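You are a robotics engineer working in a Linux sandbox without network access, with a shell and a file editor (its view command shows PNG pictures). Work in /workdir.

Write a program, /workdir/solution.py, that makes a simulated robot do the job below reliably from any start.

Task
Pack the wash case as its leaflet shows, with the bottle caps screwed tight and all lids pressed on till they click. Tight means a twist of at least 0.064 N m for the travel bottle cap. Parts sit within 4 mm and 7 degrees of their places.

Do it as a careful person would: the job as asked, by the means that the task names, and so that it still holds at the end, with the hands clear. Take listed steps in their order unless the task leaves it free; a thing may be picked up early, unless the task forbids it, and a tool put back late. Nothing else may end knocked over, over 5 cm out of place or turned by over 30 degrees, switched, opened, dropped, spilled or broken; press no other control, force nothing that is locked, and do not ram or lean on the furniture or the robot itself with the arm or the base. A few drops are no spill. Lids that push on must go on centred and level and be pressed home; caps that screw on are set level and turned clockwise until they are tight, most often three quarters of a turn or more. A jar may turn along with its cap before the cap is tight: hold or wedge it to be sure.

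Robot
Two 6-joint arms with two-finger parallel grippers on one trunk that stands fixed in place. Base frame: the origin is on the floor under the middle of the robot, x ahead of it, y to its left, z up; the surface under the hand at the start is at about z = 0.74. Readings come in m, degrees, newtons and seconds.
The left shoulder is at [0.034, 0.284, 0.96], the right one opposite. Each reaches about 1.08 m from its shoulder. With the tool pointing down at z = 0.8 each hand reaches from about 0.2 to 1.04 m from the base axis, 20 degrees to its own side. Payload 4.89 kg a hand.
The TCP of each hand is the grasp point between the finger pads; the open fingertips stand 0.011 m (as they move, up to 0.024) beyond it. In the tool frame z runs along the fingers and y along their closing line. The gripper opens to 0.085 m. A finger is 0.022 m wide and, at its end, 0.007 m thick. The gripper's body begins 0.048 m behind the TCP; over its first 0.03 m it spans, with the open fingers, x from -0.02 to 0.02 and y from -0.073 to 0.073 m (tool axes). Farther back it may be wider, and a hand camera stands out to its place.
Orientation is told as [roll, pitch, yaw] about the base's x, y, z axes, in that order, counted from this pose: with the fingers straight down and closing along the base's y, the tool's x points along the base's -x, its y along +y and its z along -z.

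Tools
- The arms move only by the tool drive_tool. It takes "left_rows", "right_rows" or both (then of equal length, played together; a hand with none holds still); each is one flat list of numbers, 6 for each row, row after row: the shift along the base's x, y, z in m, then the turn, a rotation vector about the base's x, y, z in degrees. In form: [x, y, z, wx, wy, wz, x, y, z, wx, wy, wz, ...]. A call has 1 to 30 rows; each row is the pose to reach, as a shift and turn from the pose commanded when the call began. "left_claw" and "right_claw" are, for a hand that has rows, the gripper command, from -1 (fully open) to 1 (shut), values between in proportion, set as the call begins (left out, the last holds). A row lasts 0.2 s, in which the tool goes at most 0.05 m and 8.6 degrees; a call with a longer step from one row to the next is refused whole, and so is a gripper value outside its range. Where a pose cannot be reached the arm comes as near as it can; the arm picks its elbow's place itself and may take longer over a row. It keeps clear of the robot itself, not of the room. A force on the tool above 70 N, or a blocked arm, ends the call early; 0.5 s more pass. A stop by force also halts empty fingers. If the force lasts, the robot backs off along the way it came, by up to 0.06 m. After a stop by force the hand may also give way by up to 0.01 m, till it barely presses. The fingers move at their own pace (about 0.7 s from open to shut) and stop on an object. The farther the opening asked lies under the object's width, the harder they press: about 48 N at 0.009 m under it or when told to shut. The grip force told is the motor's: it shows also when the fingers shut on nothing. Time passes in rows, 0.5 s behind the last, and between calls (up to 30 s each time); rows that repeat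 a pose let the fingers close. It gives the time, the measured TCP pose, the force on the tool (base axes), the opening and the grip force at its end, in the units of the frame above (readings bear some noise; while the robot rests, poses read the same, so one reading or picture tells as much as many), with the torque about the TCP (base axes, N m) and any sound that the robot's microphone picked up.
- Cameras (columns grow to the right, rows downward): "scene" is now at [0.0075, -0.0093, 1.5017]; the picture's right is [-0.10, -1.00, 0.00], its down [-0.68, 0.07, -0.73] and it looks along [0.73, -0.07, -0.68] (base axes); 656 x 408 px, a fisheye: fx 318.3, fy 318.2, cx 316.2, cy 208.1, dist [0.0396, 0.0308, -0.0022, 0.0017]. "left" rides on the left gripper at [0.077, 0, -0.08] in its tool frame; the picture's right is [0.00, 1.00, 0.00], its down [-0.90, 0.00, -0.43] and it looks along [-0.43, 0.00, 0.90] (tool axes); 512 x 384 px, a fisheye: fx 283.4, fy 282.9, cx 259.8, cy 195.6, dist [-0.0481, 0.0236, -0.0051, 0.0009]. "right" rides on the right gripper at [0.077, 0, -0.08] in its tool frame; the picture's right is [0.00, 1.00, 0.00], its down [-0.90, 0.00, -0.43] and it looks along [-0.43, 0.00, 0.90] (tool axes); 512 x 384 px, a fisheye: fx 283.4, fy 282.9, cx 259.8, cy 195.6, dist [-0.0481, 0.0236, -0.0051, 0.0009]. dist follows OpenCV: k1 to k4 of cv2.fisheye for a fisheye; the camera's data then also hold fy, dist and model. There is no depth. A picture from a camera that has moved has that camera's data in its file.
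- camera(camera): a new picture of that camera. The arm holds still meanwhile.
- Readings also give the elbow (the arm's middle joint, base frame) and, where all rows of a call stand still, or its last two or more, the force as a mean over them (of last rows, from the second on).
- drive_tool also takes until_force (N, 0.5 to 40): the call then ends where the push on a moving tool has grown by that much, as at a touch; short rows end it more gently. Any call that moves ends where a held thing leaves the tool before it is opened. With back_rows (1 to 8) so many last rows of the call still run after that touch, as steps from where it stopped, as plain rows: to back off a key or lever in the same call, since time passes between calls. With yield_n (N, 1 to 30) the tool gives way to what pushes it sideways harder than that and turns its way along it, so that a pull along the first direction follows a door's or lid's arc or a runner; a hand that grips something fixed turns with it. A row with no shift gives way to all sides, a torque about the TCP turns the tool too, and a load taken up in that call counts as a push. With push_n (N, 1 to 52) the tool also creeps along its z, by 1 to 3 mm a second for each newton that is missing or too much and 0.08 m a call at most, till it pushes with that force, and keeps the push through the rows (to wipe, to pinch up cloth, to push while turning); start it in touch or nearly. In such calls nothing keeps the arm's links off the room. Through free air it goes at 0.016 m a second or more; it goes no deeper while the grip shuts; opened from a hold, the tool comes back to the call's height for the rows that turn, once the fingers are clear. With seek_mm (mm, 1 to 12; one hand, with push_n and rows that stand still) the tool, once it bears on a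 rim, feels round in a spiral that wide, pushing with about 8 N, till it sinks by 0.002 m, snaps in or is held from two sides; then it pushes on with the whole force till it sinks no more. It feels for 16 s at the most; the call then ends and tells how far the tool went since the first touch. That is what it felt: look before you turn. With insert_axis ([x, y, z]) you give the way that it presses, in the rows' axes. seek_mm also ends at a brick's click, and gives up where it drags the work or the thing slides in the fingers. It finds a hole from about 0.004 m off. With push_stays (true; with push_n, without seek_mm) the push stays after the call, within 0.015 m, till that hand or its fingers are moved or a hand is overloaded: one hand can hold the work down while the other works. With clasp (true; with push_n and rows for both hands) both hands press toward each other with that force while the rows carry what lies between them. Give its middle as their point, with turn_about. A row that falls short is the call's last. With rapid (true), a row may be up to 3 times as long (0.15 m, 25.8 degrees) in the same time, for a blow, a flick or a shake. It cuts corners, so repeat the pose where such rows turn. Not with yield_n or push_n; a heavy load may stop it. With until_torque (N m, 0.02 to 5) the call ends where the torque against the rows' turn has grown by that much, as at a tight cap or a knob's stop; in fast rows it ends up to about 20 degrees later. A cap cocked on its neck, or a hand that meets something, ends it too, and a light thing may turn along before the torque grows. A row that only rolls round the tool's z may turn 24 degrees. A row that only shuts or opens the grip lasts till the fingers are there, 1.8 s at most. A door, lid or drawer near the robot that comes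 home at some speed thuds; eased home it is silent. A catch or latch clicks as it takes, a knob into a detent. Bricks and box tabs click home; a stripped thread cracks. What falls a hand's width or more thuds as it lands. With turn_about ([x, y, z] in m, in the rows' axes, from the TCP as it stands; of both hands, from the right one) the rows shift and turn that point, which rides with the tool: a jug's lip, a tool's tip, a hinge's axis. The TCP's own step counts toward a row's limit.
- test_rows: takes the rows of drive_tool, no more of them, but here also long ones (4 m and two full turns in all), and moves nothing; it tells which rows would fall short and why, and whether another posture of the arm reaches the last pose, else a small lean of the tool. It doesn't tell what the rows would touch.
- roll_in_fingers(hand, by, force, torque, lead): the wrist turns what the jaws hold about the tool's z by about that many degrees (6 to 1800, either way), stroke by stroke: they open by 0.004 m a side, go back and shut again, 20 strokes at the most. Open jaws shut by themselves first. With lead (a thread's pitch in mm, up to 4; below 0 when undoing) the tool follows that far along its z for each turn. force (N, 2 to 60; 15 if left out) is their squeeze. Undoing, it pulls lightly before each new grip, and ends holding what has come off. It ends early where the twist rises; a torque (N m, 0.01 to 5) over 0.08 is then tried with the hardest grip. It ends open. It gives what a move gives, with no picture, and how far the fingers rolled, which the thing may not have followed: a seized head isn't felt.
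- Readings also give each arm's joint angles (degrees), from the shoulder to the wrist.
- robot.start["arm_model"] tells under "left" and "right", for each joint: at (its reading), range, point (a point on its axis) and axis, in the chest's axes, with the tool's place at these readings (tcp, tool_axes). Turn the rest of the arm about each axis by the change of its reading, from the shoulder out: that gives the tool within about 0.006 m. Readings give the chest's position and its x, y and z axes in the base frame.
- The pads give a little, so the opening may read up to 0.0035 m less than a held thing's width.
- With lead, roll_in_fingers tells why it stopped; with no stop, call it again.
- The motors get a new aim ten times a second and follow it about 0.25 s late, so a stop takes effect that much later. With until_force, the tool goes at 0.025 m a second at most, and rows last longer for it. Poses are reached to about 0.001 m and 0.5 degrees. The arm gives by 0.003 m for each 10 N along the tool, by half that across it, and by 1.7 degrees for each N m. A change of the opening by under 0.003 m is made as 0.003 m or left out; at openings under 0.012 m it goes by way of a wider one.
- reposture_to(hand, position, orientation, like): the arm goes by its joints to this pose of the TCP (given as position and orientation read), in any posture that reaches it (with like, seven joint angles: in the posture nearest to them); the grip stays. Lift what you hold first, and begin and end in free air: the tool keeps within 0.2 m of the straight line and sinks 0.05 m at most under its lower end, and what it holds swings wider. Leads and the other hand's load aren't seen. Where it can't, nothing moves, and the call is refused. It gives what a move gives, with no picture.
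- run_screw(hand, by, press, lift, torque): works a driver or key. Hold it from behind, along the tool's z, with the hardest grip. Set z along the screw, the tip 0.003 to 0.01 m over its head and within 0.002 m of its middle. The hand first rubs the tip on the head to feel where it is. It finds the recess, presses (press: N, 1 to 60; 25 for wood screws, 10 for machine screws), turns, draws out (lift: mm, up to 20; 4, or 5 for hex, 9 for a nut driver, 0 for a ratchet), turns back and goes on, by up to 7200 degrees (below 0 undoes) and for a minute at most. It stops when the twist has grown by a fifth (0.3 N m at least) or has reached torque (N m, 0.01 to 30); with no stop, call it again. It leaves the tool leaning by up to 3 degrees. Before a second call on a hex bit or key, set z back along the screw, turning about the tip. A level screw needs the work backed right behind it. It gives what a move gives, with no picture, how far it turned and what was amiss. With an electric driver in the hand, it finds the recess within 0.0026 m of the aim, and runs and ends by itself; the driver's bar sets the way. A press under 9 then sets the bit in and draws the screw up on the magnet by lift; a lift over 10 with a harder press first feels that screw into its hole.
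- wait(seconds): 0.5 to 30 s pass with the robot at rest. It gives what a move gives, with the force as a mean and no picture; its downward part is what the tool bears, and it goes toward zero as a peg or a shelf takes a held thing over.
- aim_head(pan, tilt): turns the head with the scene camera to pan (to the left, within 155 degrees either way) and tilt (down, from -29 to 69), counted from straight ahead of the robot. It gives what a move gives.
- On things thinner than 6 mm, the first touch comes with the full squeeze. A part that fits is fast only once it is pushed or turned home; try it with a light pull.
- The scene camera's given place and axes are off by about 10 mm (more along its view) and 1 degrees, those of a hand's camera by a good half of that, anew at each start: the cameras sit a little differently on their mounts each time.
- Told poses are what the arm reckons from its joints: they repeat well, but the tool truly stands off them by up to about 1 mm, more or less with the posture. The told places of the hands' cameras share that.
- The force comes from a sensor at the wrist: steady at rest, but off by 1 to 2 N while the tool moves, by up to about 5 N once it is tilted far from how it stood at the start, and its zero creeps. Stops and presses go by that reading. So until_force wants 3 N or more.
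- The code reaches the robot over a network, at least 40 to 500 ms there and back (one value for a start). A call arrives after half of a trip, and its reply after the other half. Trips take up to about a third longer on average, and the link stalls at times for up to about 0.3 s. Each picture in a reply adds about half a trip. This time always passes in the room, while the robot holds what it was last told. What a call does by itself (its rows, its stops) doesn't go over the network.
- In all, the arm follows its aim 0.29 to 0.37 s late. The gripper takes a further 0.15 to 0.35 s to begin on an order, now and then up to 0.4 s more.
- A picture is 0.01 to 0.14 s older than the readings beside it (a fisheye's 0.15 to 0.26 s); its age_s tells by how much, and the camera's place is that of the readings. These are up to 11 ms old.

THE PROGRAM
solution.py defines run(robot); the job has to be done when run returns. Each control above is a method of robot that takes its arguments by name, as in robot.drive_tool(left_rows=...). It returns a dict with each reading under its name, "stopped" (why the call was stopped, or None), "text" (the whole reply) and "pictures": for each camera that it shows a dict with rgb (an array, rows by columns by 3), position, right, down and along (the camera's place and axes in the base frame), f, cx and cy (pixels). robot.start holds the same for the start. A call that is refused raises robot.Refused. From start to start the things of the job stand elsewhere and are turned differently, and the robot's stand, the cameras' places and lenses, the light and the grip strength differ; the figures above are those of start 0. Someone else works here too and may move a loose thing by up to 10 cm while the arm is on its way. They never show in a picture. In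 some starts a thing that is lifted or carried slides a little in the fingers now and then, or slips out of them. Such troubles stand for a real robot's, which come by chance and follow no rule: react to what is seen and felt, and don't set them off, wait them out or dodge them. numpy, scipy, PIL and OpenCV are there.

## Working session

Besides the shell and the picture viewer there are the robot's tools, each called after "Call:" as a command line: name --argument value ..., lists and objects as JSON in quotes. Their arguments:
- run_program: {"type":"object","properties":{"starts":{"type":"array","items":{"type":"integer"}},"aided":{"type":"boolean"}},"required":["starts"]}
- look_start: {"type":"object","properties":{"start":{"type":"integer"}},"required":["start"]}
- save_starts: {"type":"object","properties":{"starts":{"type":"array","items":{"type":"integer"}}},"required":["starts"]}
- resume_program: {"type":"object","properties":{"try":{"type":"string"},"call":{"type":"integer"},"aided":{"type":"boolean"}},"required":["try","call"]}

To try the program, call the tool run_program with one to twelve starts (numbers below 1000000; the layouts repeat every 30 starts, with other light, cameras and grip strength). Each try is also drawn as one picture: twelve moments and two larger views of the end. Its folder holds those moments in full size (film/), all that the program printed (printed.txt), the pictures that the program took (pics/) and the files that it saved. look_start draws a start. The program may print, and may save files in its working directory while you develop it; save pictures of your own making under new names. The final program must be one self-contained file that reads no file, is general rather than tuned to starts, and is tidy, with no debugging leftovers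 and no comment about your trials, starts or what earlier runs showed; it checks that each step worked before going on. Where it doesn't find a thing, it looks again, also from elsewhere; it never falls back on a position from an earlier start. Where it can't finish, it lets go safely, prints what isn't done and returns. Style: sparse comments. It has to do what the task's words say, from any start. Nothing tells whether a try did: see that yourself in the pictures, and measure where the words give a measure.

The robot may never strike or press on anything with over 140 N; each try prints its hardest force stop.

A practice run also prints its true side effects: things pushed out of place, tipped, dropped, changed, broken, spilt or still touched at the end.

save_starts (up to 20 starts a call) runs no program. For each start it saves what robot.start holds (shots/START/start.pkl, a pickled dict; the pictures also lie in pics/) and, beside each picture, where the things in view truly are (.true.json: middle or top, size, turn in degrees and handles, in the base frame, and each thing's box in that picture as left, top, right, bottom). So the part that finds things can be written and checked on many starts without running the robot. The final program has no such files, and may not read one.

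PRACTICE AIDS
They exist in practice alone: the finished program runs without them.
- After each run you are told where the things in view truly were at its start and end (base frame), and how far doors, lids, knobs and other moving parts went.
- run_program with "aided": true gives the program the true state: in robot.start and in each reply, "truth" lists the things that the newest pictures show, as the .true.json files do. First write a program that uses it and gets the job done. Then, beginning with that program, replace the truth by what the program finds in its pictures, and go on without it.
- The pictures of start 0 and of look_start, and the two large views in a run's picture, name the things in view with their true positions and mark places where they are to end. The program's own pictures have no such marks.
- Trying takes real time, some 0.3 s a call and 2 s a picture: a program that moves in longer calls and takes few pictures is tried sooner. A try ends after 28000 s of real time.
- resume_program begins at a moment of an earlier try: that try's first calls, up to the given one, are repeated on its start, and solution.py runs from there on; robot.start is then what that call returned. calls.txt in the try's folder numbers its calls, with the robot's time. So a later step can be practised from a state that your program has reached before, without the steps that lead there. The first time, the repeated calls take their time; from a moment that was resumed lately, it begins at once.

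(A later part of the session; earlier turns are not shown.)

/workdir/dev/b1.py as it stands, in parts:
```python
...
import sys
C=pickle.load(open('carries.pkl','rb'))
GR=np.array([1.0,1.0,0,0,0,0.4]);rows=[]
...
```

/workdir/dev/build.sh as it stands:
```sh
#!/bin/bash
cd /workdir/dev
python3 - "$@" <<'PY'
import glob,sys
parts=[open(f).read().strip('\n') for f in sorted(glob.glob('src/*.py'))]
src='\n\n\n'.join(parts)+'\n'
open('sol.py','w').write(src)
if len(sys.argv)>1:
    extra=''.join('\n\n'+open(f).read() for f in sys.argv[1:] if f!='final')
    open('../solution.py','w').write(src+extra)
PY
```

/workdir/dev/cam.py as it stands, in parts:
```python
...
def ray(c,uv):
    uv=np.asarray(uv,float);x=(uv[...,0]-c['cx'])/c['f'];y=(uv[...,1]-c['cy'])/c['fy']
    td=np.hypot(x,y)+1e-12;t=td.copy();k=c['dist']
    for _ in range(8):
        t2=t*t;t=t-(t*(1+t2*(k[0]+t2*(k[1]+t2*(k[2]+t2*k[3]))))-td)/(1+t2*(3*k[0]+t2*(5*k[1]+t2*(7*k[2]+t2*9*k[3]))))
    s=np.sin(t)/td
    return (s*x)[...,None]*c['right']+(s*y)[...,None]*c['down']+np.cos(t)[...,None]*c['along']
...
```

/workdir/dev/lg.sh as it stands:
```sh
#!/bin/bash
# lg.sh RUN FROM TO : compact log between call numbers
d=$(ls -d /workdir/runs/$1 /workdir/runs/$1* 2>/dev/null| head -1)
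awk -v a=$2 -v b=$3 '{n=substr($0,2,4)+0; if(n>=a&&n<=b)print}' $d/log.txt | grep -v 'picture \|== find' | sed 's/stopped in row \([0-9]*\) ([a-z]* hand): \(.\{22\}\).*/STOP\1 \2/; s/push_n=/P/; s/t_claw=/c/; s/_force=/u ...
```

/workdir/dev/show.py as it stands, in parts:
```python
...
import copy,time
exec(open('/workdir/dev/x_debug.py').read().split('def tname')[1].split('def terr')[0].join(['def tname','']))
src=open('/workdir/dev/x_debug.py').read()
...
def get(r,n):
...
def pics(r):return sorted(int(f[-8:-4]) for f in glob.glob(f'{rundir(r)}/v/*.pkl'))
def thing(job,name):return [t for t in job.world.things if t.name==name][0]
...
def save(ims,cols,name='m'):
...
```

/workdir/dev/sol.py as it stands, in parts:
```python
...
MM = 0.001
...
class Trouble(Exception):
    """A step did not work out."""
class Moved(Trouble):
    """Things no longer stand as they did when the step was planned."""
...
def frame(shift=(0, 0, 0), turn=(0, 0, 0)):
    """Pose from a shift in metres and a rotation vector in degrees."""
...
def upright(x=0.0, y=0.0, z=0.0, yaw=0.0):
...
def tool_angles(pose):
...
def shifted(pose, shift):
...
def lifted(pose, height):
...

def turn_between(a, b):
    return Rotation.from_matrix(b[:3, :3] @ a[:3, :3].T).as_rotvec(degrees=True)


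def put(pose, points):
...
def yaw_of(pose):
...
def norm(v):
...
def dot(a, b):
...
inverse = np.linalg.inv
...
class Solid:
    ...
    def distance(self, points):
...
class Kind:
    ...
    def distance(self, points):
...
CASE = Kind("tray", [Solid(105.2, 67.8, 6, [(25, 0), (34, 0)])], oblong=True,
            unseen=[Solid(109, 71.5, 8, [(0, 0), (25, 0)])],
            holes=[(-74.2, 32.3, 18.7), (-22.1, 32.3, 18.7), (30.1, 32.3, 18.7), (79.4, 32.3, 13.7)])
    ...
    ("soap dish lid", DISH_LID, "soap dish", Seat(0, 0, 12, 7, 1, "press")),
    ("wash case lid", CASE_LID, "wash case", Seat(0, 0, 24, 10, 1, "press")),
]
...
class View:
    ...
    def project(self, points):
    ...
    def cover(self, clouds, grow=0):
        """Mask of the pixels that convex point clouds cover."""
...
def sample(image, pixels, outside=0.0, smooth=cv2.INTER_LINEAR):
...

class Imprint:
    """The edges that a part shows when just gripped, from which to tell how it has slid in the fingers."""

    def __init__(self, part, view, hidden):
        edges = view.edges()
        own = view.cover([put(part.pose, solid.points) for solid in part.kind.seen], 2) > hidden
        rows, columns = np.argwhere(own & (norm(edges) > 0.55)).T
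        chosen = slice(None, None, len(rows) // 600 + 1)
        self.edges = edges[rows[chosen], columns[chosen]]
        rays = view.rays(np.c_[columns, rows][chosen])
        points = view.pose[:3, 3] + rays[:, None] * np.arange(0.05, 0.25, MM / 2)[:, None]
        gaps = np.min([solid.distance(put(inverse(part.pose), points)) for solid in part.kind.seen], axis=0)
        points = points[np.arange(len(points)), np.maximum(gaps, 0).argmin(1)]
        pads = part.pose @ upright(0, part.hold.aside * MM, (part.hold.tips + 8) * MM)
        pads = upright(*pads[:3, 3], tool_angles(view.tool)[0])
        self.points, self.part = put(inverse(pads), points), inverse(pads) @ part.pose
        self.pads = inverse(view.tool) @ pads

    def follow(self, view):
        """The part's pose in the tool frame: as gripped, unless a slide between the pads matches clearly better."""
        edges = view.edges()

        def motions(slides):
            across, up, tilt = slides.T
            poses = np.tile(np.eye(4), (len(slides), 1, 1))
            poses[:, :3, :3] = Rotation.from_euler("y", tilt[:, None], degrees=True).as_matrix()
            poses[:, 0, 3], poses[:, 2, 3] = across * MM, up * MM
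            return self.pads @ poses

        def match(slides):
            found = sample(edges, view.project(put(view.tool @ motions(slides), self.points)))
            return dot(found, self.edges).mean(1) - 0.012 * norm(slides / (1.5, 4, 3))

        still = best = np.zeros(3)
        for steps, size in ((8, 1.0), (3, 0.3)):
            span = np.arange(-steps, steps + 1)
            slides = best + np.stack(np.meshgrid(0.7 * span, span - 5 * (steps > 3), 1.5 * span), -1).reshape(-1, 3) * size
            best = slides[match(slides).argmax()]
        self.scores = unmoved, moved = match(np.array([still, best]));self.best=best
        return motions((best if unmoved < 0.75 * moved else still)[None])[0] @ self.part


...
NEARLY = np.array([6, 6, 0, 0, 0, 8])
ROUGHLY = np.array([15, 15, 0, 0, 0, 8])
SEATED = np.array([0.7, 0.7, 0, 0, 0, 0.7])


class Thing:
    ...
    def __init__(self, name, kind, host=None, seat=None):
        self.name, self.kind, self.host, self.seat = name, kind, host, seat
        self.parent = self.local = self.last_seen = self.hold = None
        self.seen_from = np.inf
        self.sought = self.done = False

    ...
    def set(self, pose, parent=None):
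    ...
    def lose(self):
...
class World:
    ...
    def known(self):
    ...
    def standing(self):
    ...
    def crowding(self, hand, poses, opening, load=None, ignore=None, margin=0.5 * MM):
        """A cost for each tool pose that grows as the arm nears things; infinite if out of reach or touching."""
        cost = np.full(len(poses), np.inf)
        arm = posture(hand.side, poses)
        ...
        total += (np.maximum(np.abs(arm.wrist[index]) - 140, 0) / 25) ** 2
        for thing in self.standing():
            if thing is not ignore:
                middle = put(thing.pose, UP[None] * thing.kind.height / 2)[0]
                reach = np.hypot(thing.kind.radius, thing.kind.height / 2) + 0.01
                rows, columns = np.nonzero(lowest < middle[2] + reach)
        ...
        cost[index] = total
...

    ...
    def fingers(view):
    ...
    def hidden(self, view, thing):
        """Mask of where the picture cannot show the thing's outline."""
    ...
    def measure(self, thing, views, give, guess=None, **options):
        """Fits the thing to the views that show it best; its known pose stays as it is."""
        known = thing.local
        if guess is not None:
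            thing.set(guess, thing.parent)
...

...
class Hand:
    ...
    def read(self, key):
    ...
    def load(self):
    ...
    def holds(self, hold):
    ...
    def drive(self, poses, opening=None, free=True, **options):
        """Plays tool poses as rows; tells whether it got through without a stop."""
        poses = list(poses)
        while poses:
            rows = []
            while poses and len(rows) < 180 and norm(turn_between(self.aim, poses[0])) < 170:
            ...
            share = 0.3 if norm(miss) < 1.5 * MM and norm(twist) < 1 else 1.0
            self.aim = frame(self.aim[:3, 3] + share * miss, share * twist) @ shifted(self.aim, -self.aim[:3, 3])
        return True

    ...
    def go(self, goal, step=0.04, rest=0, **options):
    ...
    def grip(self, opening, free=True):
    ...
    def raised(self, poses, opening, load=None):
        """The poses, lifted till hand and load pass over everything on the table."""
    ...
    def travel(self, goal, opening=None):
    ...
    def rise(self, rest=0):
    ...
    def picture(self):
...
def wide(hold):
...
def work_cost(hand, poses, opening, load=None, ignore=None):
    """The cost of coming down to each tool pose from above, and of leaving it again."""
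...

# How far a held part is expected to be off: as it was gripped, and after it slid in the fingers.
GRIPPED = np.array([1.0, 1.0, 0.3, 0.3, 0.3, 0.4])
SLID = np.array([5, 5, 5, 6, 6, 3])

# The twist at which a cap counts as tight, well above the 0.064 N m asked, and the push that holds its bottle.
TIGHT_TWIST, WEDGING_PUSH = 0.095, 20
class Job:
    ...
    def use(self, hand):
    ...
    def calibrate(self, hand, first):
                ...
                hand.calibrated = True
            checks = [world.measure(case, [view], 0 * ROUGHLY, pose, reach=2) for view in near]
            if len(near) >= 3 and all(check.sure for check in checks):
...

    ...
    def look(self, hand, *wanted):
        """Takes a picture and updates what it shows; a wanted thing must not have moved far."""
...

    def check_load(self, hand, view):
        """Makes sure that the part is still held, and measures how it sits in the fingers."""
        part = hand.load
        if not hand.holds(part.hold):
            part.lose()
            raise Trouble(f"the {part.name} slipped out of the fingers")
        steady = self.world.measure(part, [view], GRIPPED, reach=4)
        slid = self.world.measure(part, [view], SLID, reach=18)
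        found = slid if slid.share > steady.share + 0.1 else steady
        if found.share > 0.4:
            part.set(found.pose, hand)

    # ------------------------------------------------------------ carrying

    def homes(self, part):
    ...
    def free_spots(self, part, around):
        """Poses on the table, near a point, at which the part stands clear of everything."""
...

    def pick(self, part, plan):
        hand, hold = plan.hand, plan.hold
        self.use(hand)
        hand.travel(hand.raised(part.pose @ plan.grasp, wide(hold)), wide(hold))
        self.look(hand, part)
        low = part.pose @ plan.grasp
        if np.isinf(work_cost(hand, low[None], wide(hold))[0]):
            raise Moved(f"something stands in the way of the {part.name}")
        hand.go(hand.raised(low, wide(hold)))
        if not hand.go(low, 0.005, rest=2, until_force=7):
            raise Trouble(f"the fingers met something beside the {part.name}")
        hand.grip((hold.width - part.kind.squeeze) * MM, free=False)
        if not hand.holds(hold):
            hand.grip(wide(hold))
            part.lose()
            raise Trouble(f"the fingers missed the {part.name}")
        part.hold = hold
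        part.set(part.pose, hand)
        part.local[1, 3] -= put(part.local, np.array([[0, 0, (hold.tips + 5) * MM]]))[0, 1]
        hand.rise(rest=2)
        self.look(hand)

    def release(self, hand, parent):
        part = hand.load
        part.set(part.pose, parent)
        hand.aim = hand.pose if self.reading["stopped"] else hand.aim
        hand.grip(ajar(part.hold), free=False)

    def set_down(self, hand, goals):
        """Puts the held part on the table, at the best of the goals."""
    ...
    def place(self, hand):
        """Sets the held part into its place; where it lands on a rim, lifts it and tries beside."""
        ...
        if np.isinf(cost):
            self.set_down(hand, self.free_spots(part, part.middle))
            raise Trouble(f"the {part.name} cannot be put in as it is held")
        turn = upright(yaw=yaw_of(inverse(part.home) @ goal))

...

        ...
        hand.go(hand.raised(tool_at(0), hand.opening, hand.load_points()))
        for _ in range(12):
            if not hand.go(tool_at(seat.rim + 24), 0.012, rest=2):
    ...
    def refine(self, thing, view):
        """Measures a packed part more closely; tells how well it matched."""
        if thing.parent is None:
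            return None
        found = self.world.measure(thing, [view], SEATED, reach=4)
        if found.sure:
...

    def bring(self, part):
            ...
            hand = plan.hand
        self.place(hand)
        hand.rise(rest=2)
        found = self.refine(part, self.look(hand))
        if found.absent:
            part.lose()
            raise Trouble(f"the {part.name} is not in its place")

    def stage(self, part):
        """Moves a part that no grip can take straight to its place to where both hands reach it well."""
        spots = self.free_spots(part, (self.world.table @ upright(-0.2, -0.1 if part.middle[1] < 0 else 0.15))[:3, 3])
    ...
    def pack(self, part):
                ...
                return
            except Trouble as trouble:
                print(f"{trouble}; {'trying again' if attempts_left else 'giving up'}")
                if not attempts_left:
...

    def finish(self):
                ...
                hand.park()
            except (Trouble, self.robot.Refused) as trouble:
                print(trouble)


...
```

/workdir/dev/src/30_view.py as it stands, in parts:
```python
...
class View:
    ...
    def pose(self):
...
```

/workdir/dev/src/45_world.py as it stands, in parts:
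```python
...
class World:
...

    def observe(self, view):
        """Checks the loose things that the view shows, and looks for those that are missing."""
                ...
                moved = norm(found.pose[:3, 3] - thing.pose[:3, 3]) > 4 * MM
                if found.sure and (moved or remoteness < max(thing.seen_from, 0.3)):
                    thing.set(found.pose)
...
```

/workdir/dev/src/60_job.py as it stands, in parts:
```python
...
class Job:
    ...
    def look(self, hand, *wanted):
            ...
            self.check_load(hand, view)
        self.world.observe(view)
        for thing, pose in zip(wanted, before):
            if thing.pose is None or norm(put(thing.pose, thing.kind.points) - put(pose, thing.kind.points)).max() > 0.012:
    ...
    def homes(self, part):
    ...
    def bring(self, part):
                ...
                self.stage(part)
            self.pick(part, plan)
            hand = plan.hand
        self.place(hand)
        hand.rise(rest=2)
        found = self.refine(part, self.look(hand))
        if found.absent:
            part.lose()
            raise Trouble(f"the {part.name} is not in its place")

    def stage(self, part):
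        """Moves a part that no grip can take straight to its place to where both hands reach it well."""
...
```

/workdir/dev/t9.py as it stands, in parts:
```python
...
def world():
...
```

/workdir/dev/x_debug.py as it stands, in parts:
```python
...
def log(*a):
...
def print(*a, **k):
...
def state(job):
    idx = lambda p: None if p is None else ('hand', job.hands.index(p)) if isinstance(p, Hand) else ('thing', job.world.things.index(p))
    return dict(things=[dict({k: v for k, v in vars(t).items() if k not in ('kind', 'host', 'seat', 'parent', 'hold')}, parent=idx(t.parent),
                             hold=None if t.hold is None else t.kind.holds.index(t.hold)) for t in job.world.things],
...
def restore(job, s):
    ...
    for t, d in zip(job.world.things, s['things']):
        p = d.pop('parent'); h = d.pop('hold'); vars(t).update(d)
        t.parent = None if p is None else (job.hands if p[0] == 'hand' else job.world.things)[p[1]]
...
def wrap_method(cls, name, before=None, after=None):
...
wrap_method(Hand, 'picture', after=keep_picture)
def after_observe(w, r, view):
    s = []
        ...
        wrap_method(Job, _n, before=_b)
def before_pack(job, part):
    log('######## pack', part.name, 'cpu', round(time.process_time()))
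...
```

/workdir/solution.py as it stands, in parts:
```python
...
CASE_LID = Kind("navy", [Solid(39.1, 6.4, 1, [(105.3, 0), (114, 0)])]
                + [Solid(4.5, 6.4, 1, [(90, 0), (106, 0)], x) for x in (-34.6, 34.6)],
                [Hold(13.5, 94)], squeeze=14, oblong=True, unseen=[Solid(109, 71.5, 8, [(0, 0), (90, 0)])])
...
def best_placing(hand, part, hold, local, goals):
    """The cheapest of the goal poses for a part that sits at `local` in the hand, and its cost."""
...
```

```bash
cd /workdir/dev; ./lg.sh 020_start2 166 173; echo; ./lg.sh 020_start2 340 350;echo; ./lg.sh 020_start8 264 275; python3 - <<'E'
from show import *
for r,ns in (('020_start8',(265,280)),('020_start2',(343,352))):
  for n in pics(r):
    if ns[0]<=n<=ns[1]:
        job,h,v=get(r,n);print(r,n,h.pose[:3,3],[(u['centre']) for u in v.truth if u['name'] in('cream pot lid','guest soap')])
E
```

```text
166 l n3 d[0. 0. 46.26] w[0. -0. 0.] -> p [733.3 106.3 890.9] o [0.5 -0.4 -81.3] F [0.2 -0.2 0.3] T [0.01, 0.03, 0.0] g38.4/0 
167 l n19 d[49.25 207.35 -0.95] w[-0.41 0.55 131.19] c-0.0353 -> p [782.5 313.9 889.9] o [-0.1 -0.1 49.8] F [-0.5 -1.1 0.5] T [0.15, -0.07, 0.01] g44.4/0 
168 fit day cream pot give6 27/34=0.69 move [1.16 -0.15 0.] [0. 0. 0.]
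168 fit night cream pot give6 15/15=0.75 move [1.6 1.93 0.] [0. 0. 0.]
168 errs wash case:[-0.94 0.55 0. 0.08]
169 l n1 d[0.21 0.35 0.05] w[-0. 0.04 0.] -> p [782.5 313.8 890.] o [-0.1 -0.1 49.8] F [-0.1 -1. 0.4] T [0.12, -0.02, 0.01] g44.4/0 
170 l n27 d[-0.02 0.1 -120.35] w[-0. 0.04 0.] uf7 -> p [783. 313.9 770.2] o [-0.1 -0.1 49.8] F [-0.8 0. 0.7] T [0.0, -0.11, 0.01] g44.4/0 
171 l n5 d[0. 0. 0.] w[0. 0. 0.] c0.482 -> p [783. 313.9 770.3] o [-0.1 -0.1 49.8] F [-0.9 -0.1 0.] T [0.01, -0.12, 0.02] g22.4/0 
172 l n5 d[0. 0. 0.] w[0. 0. 0.] c-0.0353 -> p [783. 313.9 770.3] o [-0.1 -0.1 49.8] F [-0.5 -0.4 0.4] T [0.05, -0.07, 0.02] g44.4/0 
172 PRINT the fingers missed the conditioner bottle's cap; trying again
173 l n7 d[0. 0. 120.1] w[0. -0. -0.] -> p [782.7 314. 889.9] o [-0.1 -0.1 49.8] F [-0.3 -0.7 0.6] T [0.11, -0.04, -0.02] g44.4/0 

340 l n7 d[-0.08 -0.48 -20.32] w[0.15 -0.04 0.01] uf6 -> p [710.4 213.2 807.6] o [-0.1 18.4 -123.3] F [1.1 0. 1.] T [-0.02, 0.16, 0.06] g72.8/26 
341 l n2 d[-0.06 -0.03 -1.5] w[-0.05 -0.04 0.] -> p [710.5 213.3 805.5] o [-0.1 18.4 -123.3] F [0.7 0. 0.9] T [-0.02, 0.1, 0.05] g72.8/27 
342 l n7 d[-0.09 -0.06 -5.82] w[-0.05 -0.04 0.] -> p [709.6 213.3 800.] o [-0.1 18.4 -123.3] F [1. -0.1 1.3] T [-0.03, 0.16, 0.07] g72.8/27 
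343 l n7 d[0. 0. -8.] w[0. 0. 0.] uf5 -> p [709.8 213.2 796.2] o [0.1 18.3 -123.2] F [0.5 0. 1.6] T [-0.07, 0.1, 0.04] g72.8/26 STOP6 the force on the tool 
344 l n5 d[0. 0. 0.] w[0. 0. 0.] c-0.835 -> p [709.8 213.2 796.1] o [0.1 18.3 -123.3] F [0.7 0.1 1.5] T [-0.03, 0.1, 0.04] g78.0/0 
345 l n7 d[0. 0. 88.37] w[0. 0. 0.] -> p [710. 213.4 884.8] o [0.1 18.3 -123.3] F [0.1 -0.4 0.7] T [0.05, 0.03, 0.02] g78.0/0 
346 fit wash case give6 91/98=0.88 move [-0.3 0.31 0.] [0. 0. 0.02]
346 errs wash case:[-0.16 0.39 0. 0.35] soap:[-15.63 0.33 0. -0.3]
346 fit soap dish give0.7 48/63=0.71 move [-0.65 -0.8 0.] [0. 0. 0.13]
346 ######## pack soap cpu 15
346 == pick soap left Hold(width=62, tips=10, yaw=90, aside=0.0, cost=0.0) angles [90. 0. 0.] cost 0.9
347 l n23 d[-5.94 -216.46 -1.75] w[-13.46 -16.8 168.39] c-0.788 -> p [704. -3.8 883.4] o [0.1 3.8 46.4] F [-0.2 0.5 0.5] T [-0.08, -0.05, 0.03] g78.0/0 
348 l n8 d[-1.55 -56.47 -0.46] w[3.61 -1.44 44.25] c-0.788 -> p [702.3 -60.2 881.7] o [0.1 0.1 90.8] F [0.1 0.1 0.4] T [-0.01, -0.01, 0.01] g78.0/0 
349 fit wash case give6 56/63=0.82 move [-0.62 0.66 0.] [0. 0. -0.02]
349 errs wash case:[-0.16 0.39 0. 0.35] soap:[-2.65 0.11 0. 0.25]
349 PRINT the soap has moved; trying again
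349 == pick soap left Hold(width=62, tips=10, yaw=90, aside=0.0, cost=0.0) angles [90. 0. 0.] cost 0.9
350 l n4 d[13. -0.07 0.22] w[0.03 -0.03 0.52] c-0.788 -> p [715.5 -60.5 883.] o [0.1 0.1 91.3] F [-1. -0.3 0.4] T [0.05, -0.16, 0.0] g78.0/0 

264 l n7 d[0. 0. -9.] w[0. 0. 0.] uf5 -> p [825.8 61.2 801.3] o [0.2 11.9 28.3] F [0.5 0.3 -0.8] T [-0.08, 0.13, -0.03] g41.2/39 STOP7 the force on the tool 
265 l n5 d[0. 0. 0.] w[0. 0. 0.] c-0.0941 -> p [825.8 61.2 801.3] o [0.2 11.9 28.3] F [0.3 0.2 -1.] T [-0.07, 0.1, -0.02] g45.9/0 
266 l n7 d[0. 0. 90.39] w[0. 0. 0.] -> p [826.2 60.9 891.7] o [0.2 11.9 28.3] F [0.3 -0.2 -1.3] T [-0.02, 0.09, -0.04] g45.9/0 
267 fit wash case give6 128/128=0.96 move [-0.54 0.26 0.] [0. 0. -0.01]
267 errs wash case:[-0.39 0.23 0. 0.34]
267 fit night cream pot give0.7 53/56=0.87 move [0.5 -0.01 0.] [0. 0. -0.]
267 ######## pack day cream pot's lid cpu 13
267 == pick day cream pot's lid left Hold(width=42, tips=3.5, yaw=0.0, aside=0.0, cost=0.0) angles [0. 6. 0.] cost 0.2
268 l n11 d[-210.25 257.4 -2.74] w[1.26 -5.83 -28.24] c-0.318 -> p [615.7 318.3 889.] o [0.1 5.8 -0.1] F [0.4 0.1 -0.6] T [-0.01, 0.05, -0.03] g56.1/0 
269 errs wash case:[-0.39 0.23 0. 0.34]
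270 l n1 d[0.16 -0.17 -0.01] w[-0.03 0.06 0.03] -> p [615.7 318.2 888.9] o [0.1 5.9 -0.1] F [0.9 0.1 -0.7] T [0.0, 0.12, -0.02] g56.1/0 
271 l n27 d[0.04 0.02 -122.04] w[-0.03 0.03 0.03] uf7 -> p [616.4 318.1 770.2] o [0. 5.9 -0.1] F [0.1 -0.1 0.3] T [-0.02, 0.04, -0.01] g56.4/0 STOP27 the force on the tool 
271 PRINT the fingers met something beside the day cream pot's lid; trying again
271 == pick day cream pot's lid left Hold(width=42, tips=3.5, yaw=0.0, aside=0.0, cost=0.0) angles [0. 6. 0.] cost 0.2
272 l n6 d[0. 0. 118.66] w[0. 0. 0.] -> p [616.2 318. 888.7] o [0.1 5.8 -0.1] F [0.7 0.1 -0.9] T [-0.03, 0.15, -0.02] g56.4/0 
273 l n4 d[-0.5 0.21 0.15] w[-0.03 0.13 0.1] c-0.318 -> p [616.1 318. 888.4] o [0.1 5.9 -0.1] F [1. -0.3 -0.8] T [0.03, 0.18, -0.03] g56.1/0 
274 fit day cream pot's lid give6 0/90=0.00 move [0. 0. 0.] [0. 0. 0.]
274 errs wash case:[-0.39 0.23 0. 0.34]
274 PRINT the day cream pot's lid has moved; trying again
274 == pick day cream pot's lid left Hold(width=42, tips=3.5, yaw=0.0, aside=0.0, cost=0.0) angles [0. 6. 0.] cost 0.2
275 l n4 d[-3.31 -59.41 0.17] w[-0.03 0.03 0.03] c-0.318 -> p [612.4 259.4 888.5] o [0.1 5.9 -0.1] F [0.6 0. -0.9] T [0.01, 0.12, -0.02] g56.1/0 
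020_start8 267 [0.826 0.061 0.892] [[0.742, -0.134, 0.752], [0.665, -0.106, 0.748], [0.615, 0.319, 0.748]]
020_start8 269 [0.616 0.318 0.889] [[0.742, -0.134, 0.752], [0.665, -0.106, 0.748], [0.615, 0.319, 0.748]]
020_start8 274 [0.616 0.318 0.888] [[0.742, -0.134, 0.752], [0.665, -0.106, 0.748], [0.612, 0.26, 0.748]]
020_start8 276 [0.612 0.259 0.888] [[0.742, -0.134, 0.752], [0.665, -0.106, 0.748], [0.612, 0.26, 0.748]]
020_start2 346 [0.71  0.213 0.885] [[0.718, -0.06, 0.752], [0.764, 0.162, 0.795], [0.81, 0.131, 0.795]]
020_start2 349 [ 0.702 -0.06   0.882] [[0.718, -0.06, 0.752], [0.764, 0.162, 0.795], [0.81, 0.131, 0.795]]
020_start2 351 [ 0.716 -0.06   0.883] [[0.718, -0.06, 0.752], [0.764, 0.162, 0.795], [0.81, 0.131, 0.795]]
```

```bash
cd /workdir/dev; python3 - <<'E'
def sub(p,*pairs):
    s=open(p).read()
    for a,b in pairs:
        assert s.count(a)==1,(p,a,s.count(a));s=s.replace(a,b)
    open(p,'w').write(s)
open('ed.py','w').write('''def sub(p,*pairs):
    p='/workdir/dev/src/'+p if '/' not in p else p
    s=open(p).read()
    for a,b in pairs:
        assert s.count(a)==1,(p,a,s.count(a));s=s.replace(a,b)
    open(p,'w').write(s)
def between(p,a,b,new):
    p='/workdir/dev/src/'+p if '/' not in p else p
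    s=open(p).read();assert s.count(a)==1,(a,s.count(a));i=s.index(a);j=s.index(b,i+1) if b else len(s)
    open(p,'w').write(s[:i]+new+s[j:])
''')
from ed import *
sub('10_base.py',('''def turn_between(a, b):''','''def nudged(pose, shift, turn):
    """The pose shifted along, and turned in its place about, the base's axes."""
    return frame(pose[:3, 3] + shift, turn) @ shifted(pose, -pose[:3, 3])


def turn_between(a, b):'''))
between('35_fit.py','class Imprint:',None,'''class Imprint:
    """The edges that a part shows when just gripped, from which to tell how it has slid between the pads."""

    def __init__(self, part, view, hidden):
        edges = view.edges()
        own = view.cover([put(part.pose, solid.points) for solid in part.kind.seen], 2) > hidden
        rows, columns = np.argwhere(own & (norm(edges) > 0.55)).T
        chosen = slice(None, None, len(rows) // 500 + 1)
        self.edges = edges[rows[chosen], columns[chosen]]
        rays = view.rays(np.c_[columns, rows][chosen])
        points = view.pose[:3, 3] + rays[:, None] * np.arange(0.05, 0.25, MM / 2)[:, None]
        gaps = np.min([solid.distance(put(inverse(part.pose), points)) for solid in part.kind.seen], axis=0)
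        points = points[np.arange(len(points)), np.maximum(gaps, 0).argmin(1)]
        self.points = put(inverse(part.pose), points)
        pads = part.pose @ upright(0, part.hold.aside * MM, (part.hold.tips + 8) * MM)
        pads = upright(*pads[:3, 3], tool_angles(view.tool)[0])
        self.pads_in_tool, self.part_in_pads = inverse(view.tool) @ pads, inverse(pads) @ part.pose

    def slid(self, slides):
        """The part's poses in the tool frame after slides: across and up (mm), and round the closing line."""
        poses = np.tile(np.eye(4), (len(slides), 1, 1))
        poses[:, :3, :3] = Rotation.from_euler("y", slides[:, 2:], degrees=True).as_matrix()
        poses[:, (0, 2), 3] = slides[:, :2] * MM
        return self.pads_in_tool @ poses @ self.part_in_pads

    def follow(self, view, local):
        """The part's pose in the tool frame if one matches clearly better than `local`, else None."""
        if len(self.points) < 30:
            return None
        edges = view.edges()

        def match(poses):
            return dot(sample(edges, view.project(put(view.tool @ poses, self.points))), self.edges).mean(1)

        best = np.array([0, -5, 0])
        for steps, size in ((8, 1.0), (3, 0.3)):
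            grid = np.stack(np.meshgrid(*[np.arange(-steps, steps + 1)] * 3), -1).reshape(-1, 3)
            slides = best + grid * size * (0.7, 1.0, 1.5)
            scores = match(self.slid(slides)) - 0.012 * norm(slides / (1.5, 4, 3))
            best = slides[scores.argmax()]
        return self.slid(best[None])[0] if match(local[None])[0] < 0.72 * scores.max() else None
''')
sub('45_world.py',
('''SEATED = np.array([0.7, 0.7, 0, 0, 0, 0.7])
''','''GRIPPED = np.array([1, 1, 0, 0, 0, 0.4])
SEATED = np.array([0.7, 0.7, 0, 0, 0, 0.7])
FIXED = np.zeros(6)
'''),
("self.last_seen = self.hold = None","self.last_seen = self.hold = self.imprint = None"),
('''        """Fits the thing to the views that show it best; its known pose stays as it is."""
''','''        """Fits the thing to the views that show it best; its known pose stays as it is."""
        options.setdefault("lenient", guess is None)
'''),
('''        for thing in self.standing():
            remoteness = view.remoteness(thing.middle)
            if thing.parent is None and remoteness < 0.55:
''','''        for thing in [thing for thing in self.known() if thing.parent is None]:
            remoteness = view.remoteness(thing.middle)
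            if remoteness < 0.55:
'''))
sub('50_hand.py',
('''        poses = list(poses)
        while poses:
''','''        steps = [(start, end[:3, 3] - start[:3, 3], turn_between(start, end))
                 for start, end in zip([self.aim, *poses], poses)]
        poses = [nudged(start, share * shift, share * turn) for start, shift, turn in steps
                 for share in np.linspace(0, 1, int(max(norm(shift) / 0.048, norm(turn) / 8.4)) + 2)[1:]]
        while poses:
'''),
("self.aim = frame(self.aim[:3, 3] + share * miss, share * twist) @ shifted(self.aim, -self.aim[:3, 3])","self.aim = nudged(self.aim, share * miss, share * twist)"))
between('60_job.py','# How far a held part','# The twist at','')
sub('60_job.py',("0 * ROUGHLY, pose","FIXED, pose"))
between('60_job.py','    def check_load','    # ---','''    def check_load(self, hand, view):
        """Makes sure that the part is still held, and follows it if it slides in the fingers."""
        part = hand.load
        if not hand.holds(part.hold):
            part.lose()
            raise Trouble(f"the {part.name} slipped out of the fingers")
        slid = part.imprint.follow(view, part.local)
        if slid is not None:
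            before, after = (self.world.measure(part, [view], FIXED, hand.pose @ local, reach=2, lenient=True)
                             for local in (part.local, slid))
            if after.share > before.share:
                part.local = slid

''')
between('60_job.py','    def pick(','    def release','''    def pick(self, part, plan):
        hand, hold = plan.hand, plan.hold
        self.use(hand)
        hand.travel(hand.raised(part.pose @ plan.grasp, wide(hold)), wide(hold))
        for height in (part.kind.height + (12 - hold.tips) * MM, 0):
            self.look(hand, part)
            low = part.pose @ plan.grasp
            if np.isinf(work_cost(hand, low[None], wide(hold))[0]):
                raise Moved(f"something stands in the way of the {part.name}")
            hand.go(lifted(low, hand.aim[2, 3] - low[2, 3]))
            if not hand.go(lifted(low, height), 0.005, rest=2, until_force=7):
                raise Trouble(f"the fingers met something beside the {part.name}")
        hand.grip((hold.width - part.kind.squeeze) * MM, free=False)
        if not hand.holds(hold):
            hand.grip(wide(hold))
            part.lose()
            raise Trouble(f"the fingers missed the {part.name}")
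        view = hand.picture()
        part.hold = hold
        part.set(part.pose, hand)
        part.local[1, 3] -= put(part.local, np.array([[0, 0, (hold.tips + 5) * MM]]))[0, 1]
        found = self.world.measure(part, [view], GRIPPED, reach=5)
        if found.share > 0.4:
            part.set(found.pose, hand)
        part.imprint = Imprint(part, view, self.world.fingers(view))

''')
sub('60_job.py',
('''            self.set_down(hand, self.free_spots(part, part.middle))
            raise Trouble(f"the {part.name} cannot be put in as it is held")''','''            raise Trouble(f"the {part.name} cannot be put in as it is held")'''),
("for _ in range(12):","for _ in range(8):"),
('''        self.place(hand)
        hand.rise(rest=2)
        found = self.refine(part, self.look(hand))
        if found.absent:
''','''        try:
            self.place(hand)
        except Trouble as trouble:
            if hand.load and hand.holds(part.hold) and not isinstance(trouble, Moved):
                self.set_down(hand, self.free_spots(part, part.middle))
            raise
        hand.rise(rest=2)
        if self.refine(part, self.look(hand, self.case)).absent:
'''),
('''        """Measures a packed part more closely; tells how well it matched."""
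        if thing.parent is None:
            return None
''','''        """Measures a thing in its place more closely; tells how well it matched."""
'''),
('''            except Trouble as trouble:
                print(f"{trouble}; {''','''            except (Trouble, self.robot.Refused) as trouble:
                print(f"{trouble}; {'''))
sub('/workdir/dev/x_debug.py',("('kind', 'host', 'seat', 'parent', 'hold')}","('kind', 'host', 'seat', 'parent', 'hold', 'imprint')}, imprint=t.imprint and vars(t.imprint) if isinstance(t.parent, Hand) else None"),
("p = d.pop('parent'); h = d.pop('hold'); vars(t).update(d)","p = d.pop('parent'); h = d.pop('hold'); im = d.pop('imprint', None); vars(t).update(d)\n        if im: t.imprint = Imprint.__new__(Imprint); vars(t.imprint).update(im)"),
("def before_pack","""def after_follow(im, r, view, local):
    if r is not None: log('   SLID?', (r[:3, 3] - local[:3, 3]) * 1e3, turn_between(local, r))
wrap_method(Imprint, 'follow', after=after_follow)
def before_pack"""))
E
./build.sh; cat > b4.py <<'E'
from show import *
import sol
np.set_printoptions(precision=2)
C=pickle.load(open('carries.pkl','rb'));ims=[]
for c in C:
    if c['name']=='wash case lid':
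        for n in c['pics'][1:3]:
            job,h,v=get(c['run'],n);t=h.load;case=job.case;u=[u for u in v.truth if u['name']=='wash case'][0]
            t.kind=copy.copy(t.kind);t.kind.solids=t.kind.seen
            f=job.world.measure(case,[v],NEARLY,reach=8);f2=job.world.measure(case,[v],SEATED,reach=4)
            e=lambda p:np.r_[(p[:2,3]-u['centre'][:2])*1e3,(yaw_of(p)-u['yaw']+90)%180-90]
            print(c['run'],n,h.name,e(case.pose),'->',e(f.pose),f.matched,f.shown,e(f2.pose),f2.matched)
            if n==c['pics'][2]:ims.append(edges(v,CASE,f.pose,job.world.hidden(v,case),s=1.2,size=480,reach=3,gain=1.2))
save(ims[:6],3)
E
python3 b4.py
```

```text
019_start0 402 right [ 0.1   0.32 -0.23] -> [-1.1   2.66 -1.04] 124 164 [-1.06  2.38 -1.  ] 125
019_start0 405 right [ 0.1   0.32 -0.23] -> [-0.68  0.39 -0.22] 105 127 [-0.47  0.39 -0.24] 101
020_start1 559 right [-0.48  1.9  -0.5 ] -> [-0.93  1.28  0.  ] 122 139 [-0.86  1.34 -0.05] 122
020_start1 562 right [-0.48  1.9  -0.5 ] -> [-0.45 -0.03 -0.02] 89 125 [-0.46  1.12  0.08] 78
020_start2 418 right [-0.48  1.52  0.44] -> [1.46 0.61 0.43] 86 152 [-0.28  1.76  0.22] 84
020_start2 421 right [-0.48  1.52  0.44] -> [-0.68  2.15  0.45] 87 117 [-0.67  2.12  0.45] 87
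020_start4 486 right [-2.    0.84 -0.1 ] -> [-0.41  2.93 -0.34] 115 138 [-0.67  2.62 -0.18] 117
020_start4 489 right [-2.    0.84 -0.1 ] -> [-0.39  0.08 -0.24] 111 120 [-0.58  0.1  -0.17] 112
020_start6 495 right [0.74 1.41 0.05] -> [ 0.12  0.63 -0.21] 139 148 [ 0.19  0.79 -0.19] 137
020_start6 498 right [0.74 1.41 0.05] -> [ 0.26  0.71 -0.15] 117 140 [ 0.27  0.76 -0.14] 118
020_start7 418 right [-0.3   1.43 -0.81] -> [-0.96  1.24 -0.66] 130 141 [-0.86  1.25 -0.64] 131
020_start7 421 right [-0.3   1.43 -0.81] -> [-0.68  4.41 -0.82] 106 135 [-0.61  4.25 -0.83] 106
020_start8 498 right [-0.02 -0.7  -0.01] -> [-1.49  0.47 -0.3 ] 128 154 [-1.24  0.36 -0.26] 128
020_start8 501 right [-0.02 -0.7  -0.01] -> [ 2.99 -0.77 -0.26] 99 141 [ 0.83 -0.4  -0.32] 83
```

View /workdir/pics/m.png

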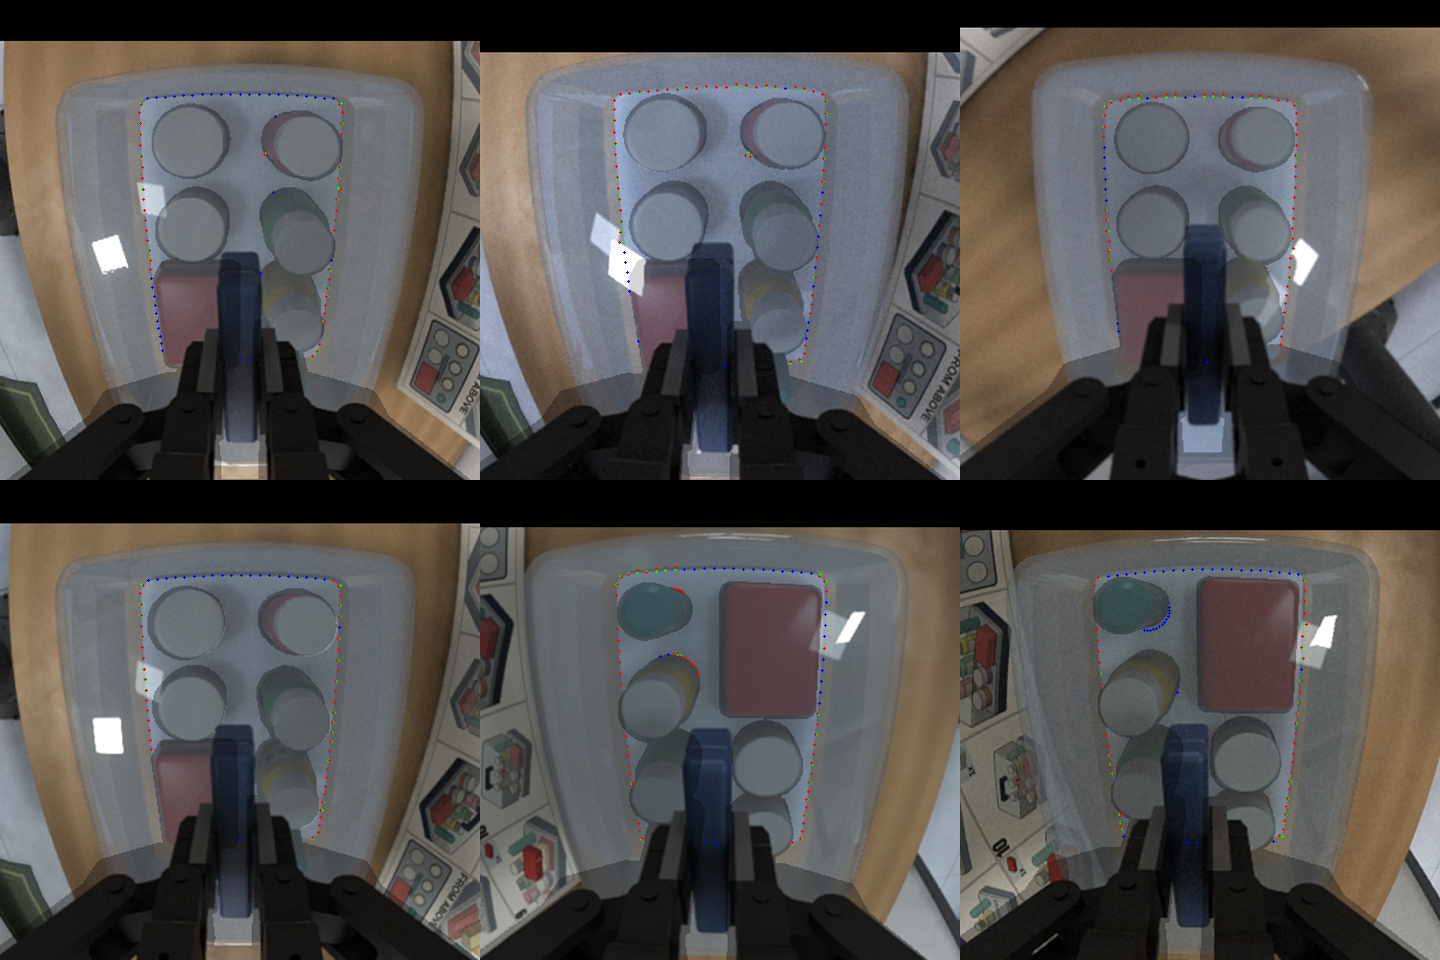

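```bash
cd /workdir/dev; python3 - <<'E'
from ed import *
sub('45_world.py',
("    def observe(self, view):","    def observe(self, view, wanted=()):"),
("(moved or remoteness < max(thing.seen_from, 0.3))","(moved or thing in wanted or remoteness < thing.seen_from)"))
sub('60_job.py',
("        self.world.observe(view)\n        for thing, pose","        self.world.observe(view, wanted)\n        for thing, pose"),
('''            self.pick(part, plan)
            hand = plan.hand
''','''            hand = plan.hand
            if part.kind is CASE_LID:
                # In the hand it will hide the case, so the case is measured first, from where the hand will be.
                goal, _ = best_placing(hand, part, plan.hold, inverse(plan.grasp), self.homes(part))
                self.use(hand)
                hand.travel(hand.raised(goal @ plan.grasp, wide(plan.hold)), wide(plan.hold))
                self.look(hand, self.case)
            self.pick(part, plan)
'''))
sub('/workdir/dev/x_debug.py',("def after_observe(w, r, view):","def after_observe(w, r, view, wanted=()):"))
E
./build.sh x_debug.py; cat cfg.json; python3 -c "import ast;ast.parse(open('../solution.py').read())"; python3 t9.py 2>&1 | cut -c1-220
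```

```text
{}
0 leaflet [0.097 0.008] 0.0 start [-0.012  0.002] 0 missing [] 5.3
    0.6/-0.2 0.9 0.3 0.7 1.0 0.7 1.3 1.2 0.6 2.3 1.0 1.1 0.7/-0.4 0.1/-0.1 1.0/0.7 0.8/-0.4 hollow [0.32, 0.01]
    0.99 0.94 0.92 0.90 0.96 0.95 0.93 0.95 0.86 0.84 0.92 0.88 0.85 0.86 0.94 0.92
1 leaflet [0.09  0.013] -3.0 start [ 0.002 -0.003] 2 missing [] 5.2
    0.2/0.4 1.4 0.5 0.3 0.2 0.2 0.9 1.4 1.6 1.4 1.2 0.4 0.2/-0.4 0.6/-0.2 0.5/0.2 1.1/0.4 hollow [0.38, 0.02]
    0.99 0.92 0.83 0.94 0.95 0.87 0.86 0.94 0.79 0.87 0.91 0.89 0.94 0.87 0.82 0.94
2 leaflet [0.093 0.003] -1.5 start [-0.    -0.002] 2 missing [] 5.1
    0.5/0.1 1.3 1.2 0.4 0.5 0.2 0.9 0.9 0.9 2.0 0.9 0.6 1.0/-0.3 0.7/0.6 1.1/-0.6 1.0/0.3 hollow [0.18, 0.01]
    0.91 0.90 0.86 0.88 0.96 0.96 0.95 0.90 0.76 0.95 0.95 0.74 0.75 0.84 0.85 0.80
3 leaflet [ 0.097 -0.006] 1.5 start [ 0.022 -0.01 ] 2 missing [] 4.9
    0.6/-0.0 0.9 0.8 0.6 0.1 0.3 0.7 0.2 1.3 0.4 0.8 0.5 0.3/0.2 0.6/0.4 1.2/0.5 1.3/-0.2 hollow [0.24, 0.01]
    0.94 0.66 0.86 0.87 0.97 0.97 0.95 0.96 0.88 0.79 0.90 0.81 0.75 0.89 0.87 0.94
4 leaflet [ 0.093 -0.003] -3.0 start [-0.004 -0.003] 0 missing [] 5.2
    0.4/0.3 0.8 1.3 1.0 1.5 1.4 0.7 0.6 1.0 0.3 0.4 0.8 0.2/-0.3 0.7/0.7 0.9/0.1 0.3/0.1 hollow [0.28, 0.01]
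    0.99 0.87 0.95 0.95 0.97 0.97 0.95 0.87 0.92 0.87 0.95 0.93 0.80 0.86 0.85 0.92
       left calib soap dish lid 38 55 0.0055 0.44
5 leaflet [0.093 0.008] 0.0 start [ 0.012 -0.001] 0 missing [] 5.1
    0.9/-0.1 0.1 1.1 0.5 0.5 0.4 1.2 0.5 0.9 1.0 0.6 1.0 0.1/0.6 0.4/-0.1 0.8/-0.4 1.2/-0.0 hollow [0.22, 0.02]
    0.88 0.66 0.92 0.85 0.94 0.95 0.88 0.87 0.78 0.80 0.88 0.74 0.79 0.86 0.72 0.95
6 leaflet [ 0.09  -0.027] 1.5 start [ 0.012 -0.013] 0 missing [] 5.4
    0.3/-0.3 0.7 0.6 0.9 1.1 0.6 0.6 0.6 0.5 0.5 1.0 1.4 0.3/-0.3 0.6/0.3 1.1/-0.3 0.9/1.0 hollow [0.21, 0.01]
    0.88 0.83 0.94 0.85 0.97 0.92 0.88 0.95 0.87 0.75 0.93 0.84 0.83 0.86 0.76 0.85
       right calib day cream pot's lid 85 90 0.004 0.53
7 leaflet [ 0.076 -0.027] 7.5 start [ 0.014 -0.017] 1 missing [] 5.7
    0.7/-0.3 0.2 0.7 0.4 0.8 0.7 1.3 0.9 1.2 0.7 0.5 1.0 0.2/0.2 0.4/-0.5 1.1/-0.4 1.2/-0.5 hollow [0.37, 0.02]
    0.97 0.95 0.90 0.87 0.95 0.90 0.87 0.95 0.88 0.84 0.95 0.91 0.93 0.86 0.94 0.91
8 leaflet [ 0.078 -0.027] 1.5 start [-0.002 -0.005] -1 missing [] 5.8
    0.9/-0.0 0.3 1.6 0.5 0.3 0.4 0.5 0.8 1.2 1.0 0.9 0.8 0.5/-0.0 0.8/0.3 0.3/-0.1 0.6/-0.4 hollow [0.31, 0.02]
    0.95 0.95 0.94 0.94 0.97 0.93 0.91 0.94 0.80 0.92 0.83 0.83 0.86 0.93 0.88 0.87
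9 leaflet [0.098 0.026] -1.5 start [ 0.006 -0.012] 0 missing [] 5.7
    1.1/-0.2 0.2 1.1 1.7 0.8 0.5 1.1 0.3 1.3 1.9 1.2 1.4 0.9/0.5 0.9/0.6 1.7/-0.1 1.4/0.1 hollow [0.29, 0.01]
    0.86 0.77 0.85 0.78 0.90 0.92 0.83 0.87 0.85 0.90 0.94 0.81 0.78 0.84 0.94 0.97
10 leaflet [0.093 0.008] 0.0 start [0.04  0.006] 0 missing ['soap dish lid'] 5.5
    0.7/0.1 0.9 0.3 0.7 0.7 0.8 0.8 1.2 0.2 1.6 0.9 0.5 0.2/-0.2 0.6/-0.3 0.7/-0.3 hollow [0.22]
    0.97 0.93 0.89 0.96 0.96 0.91 0.91 0.91 0.92 0.85 0.95 0.91 0.83 0.91 0.92
14 leaflet [0.056 0.054] -9.0 start [0.008 0.006] -1 missing [] 5.3
    0.8/-0.1 0.6 1.3 0.7 0.6 1.0 0.8 0.7 1.0 1.5 0.7 0.5 1.0/-0.3 0.4/0.3 1.4/-0.7 0.6/-0.0 hollow [0.28, 0.03]
    0.98 0.88 0.82 0.82 0.97 0.97 0.92 0.90 0.76 0.88 0.98 0.91 0.72 0.81 0.92 0.83
```

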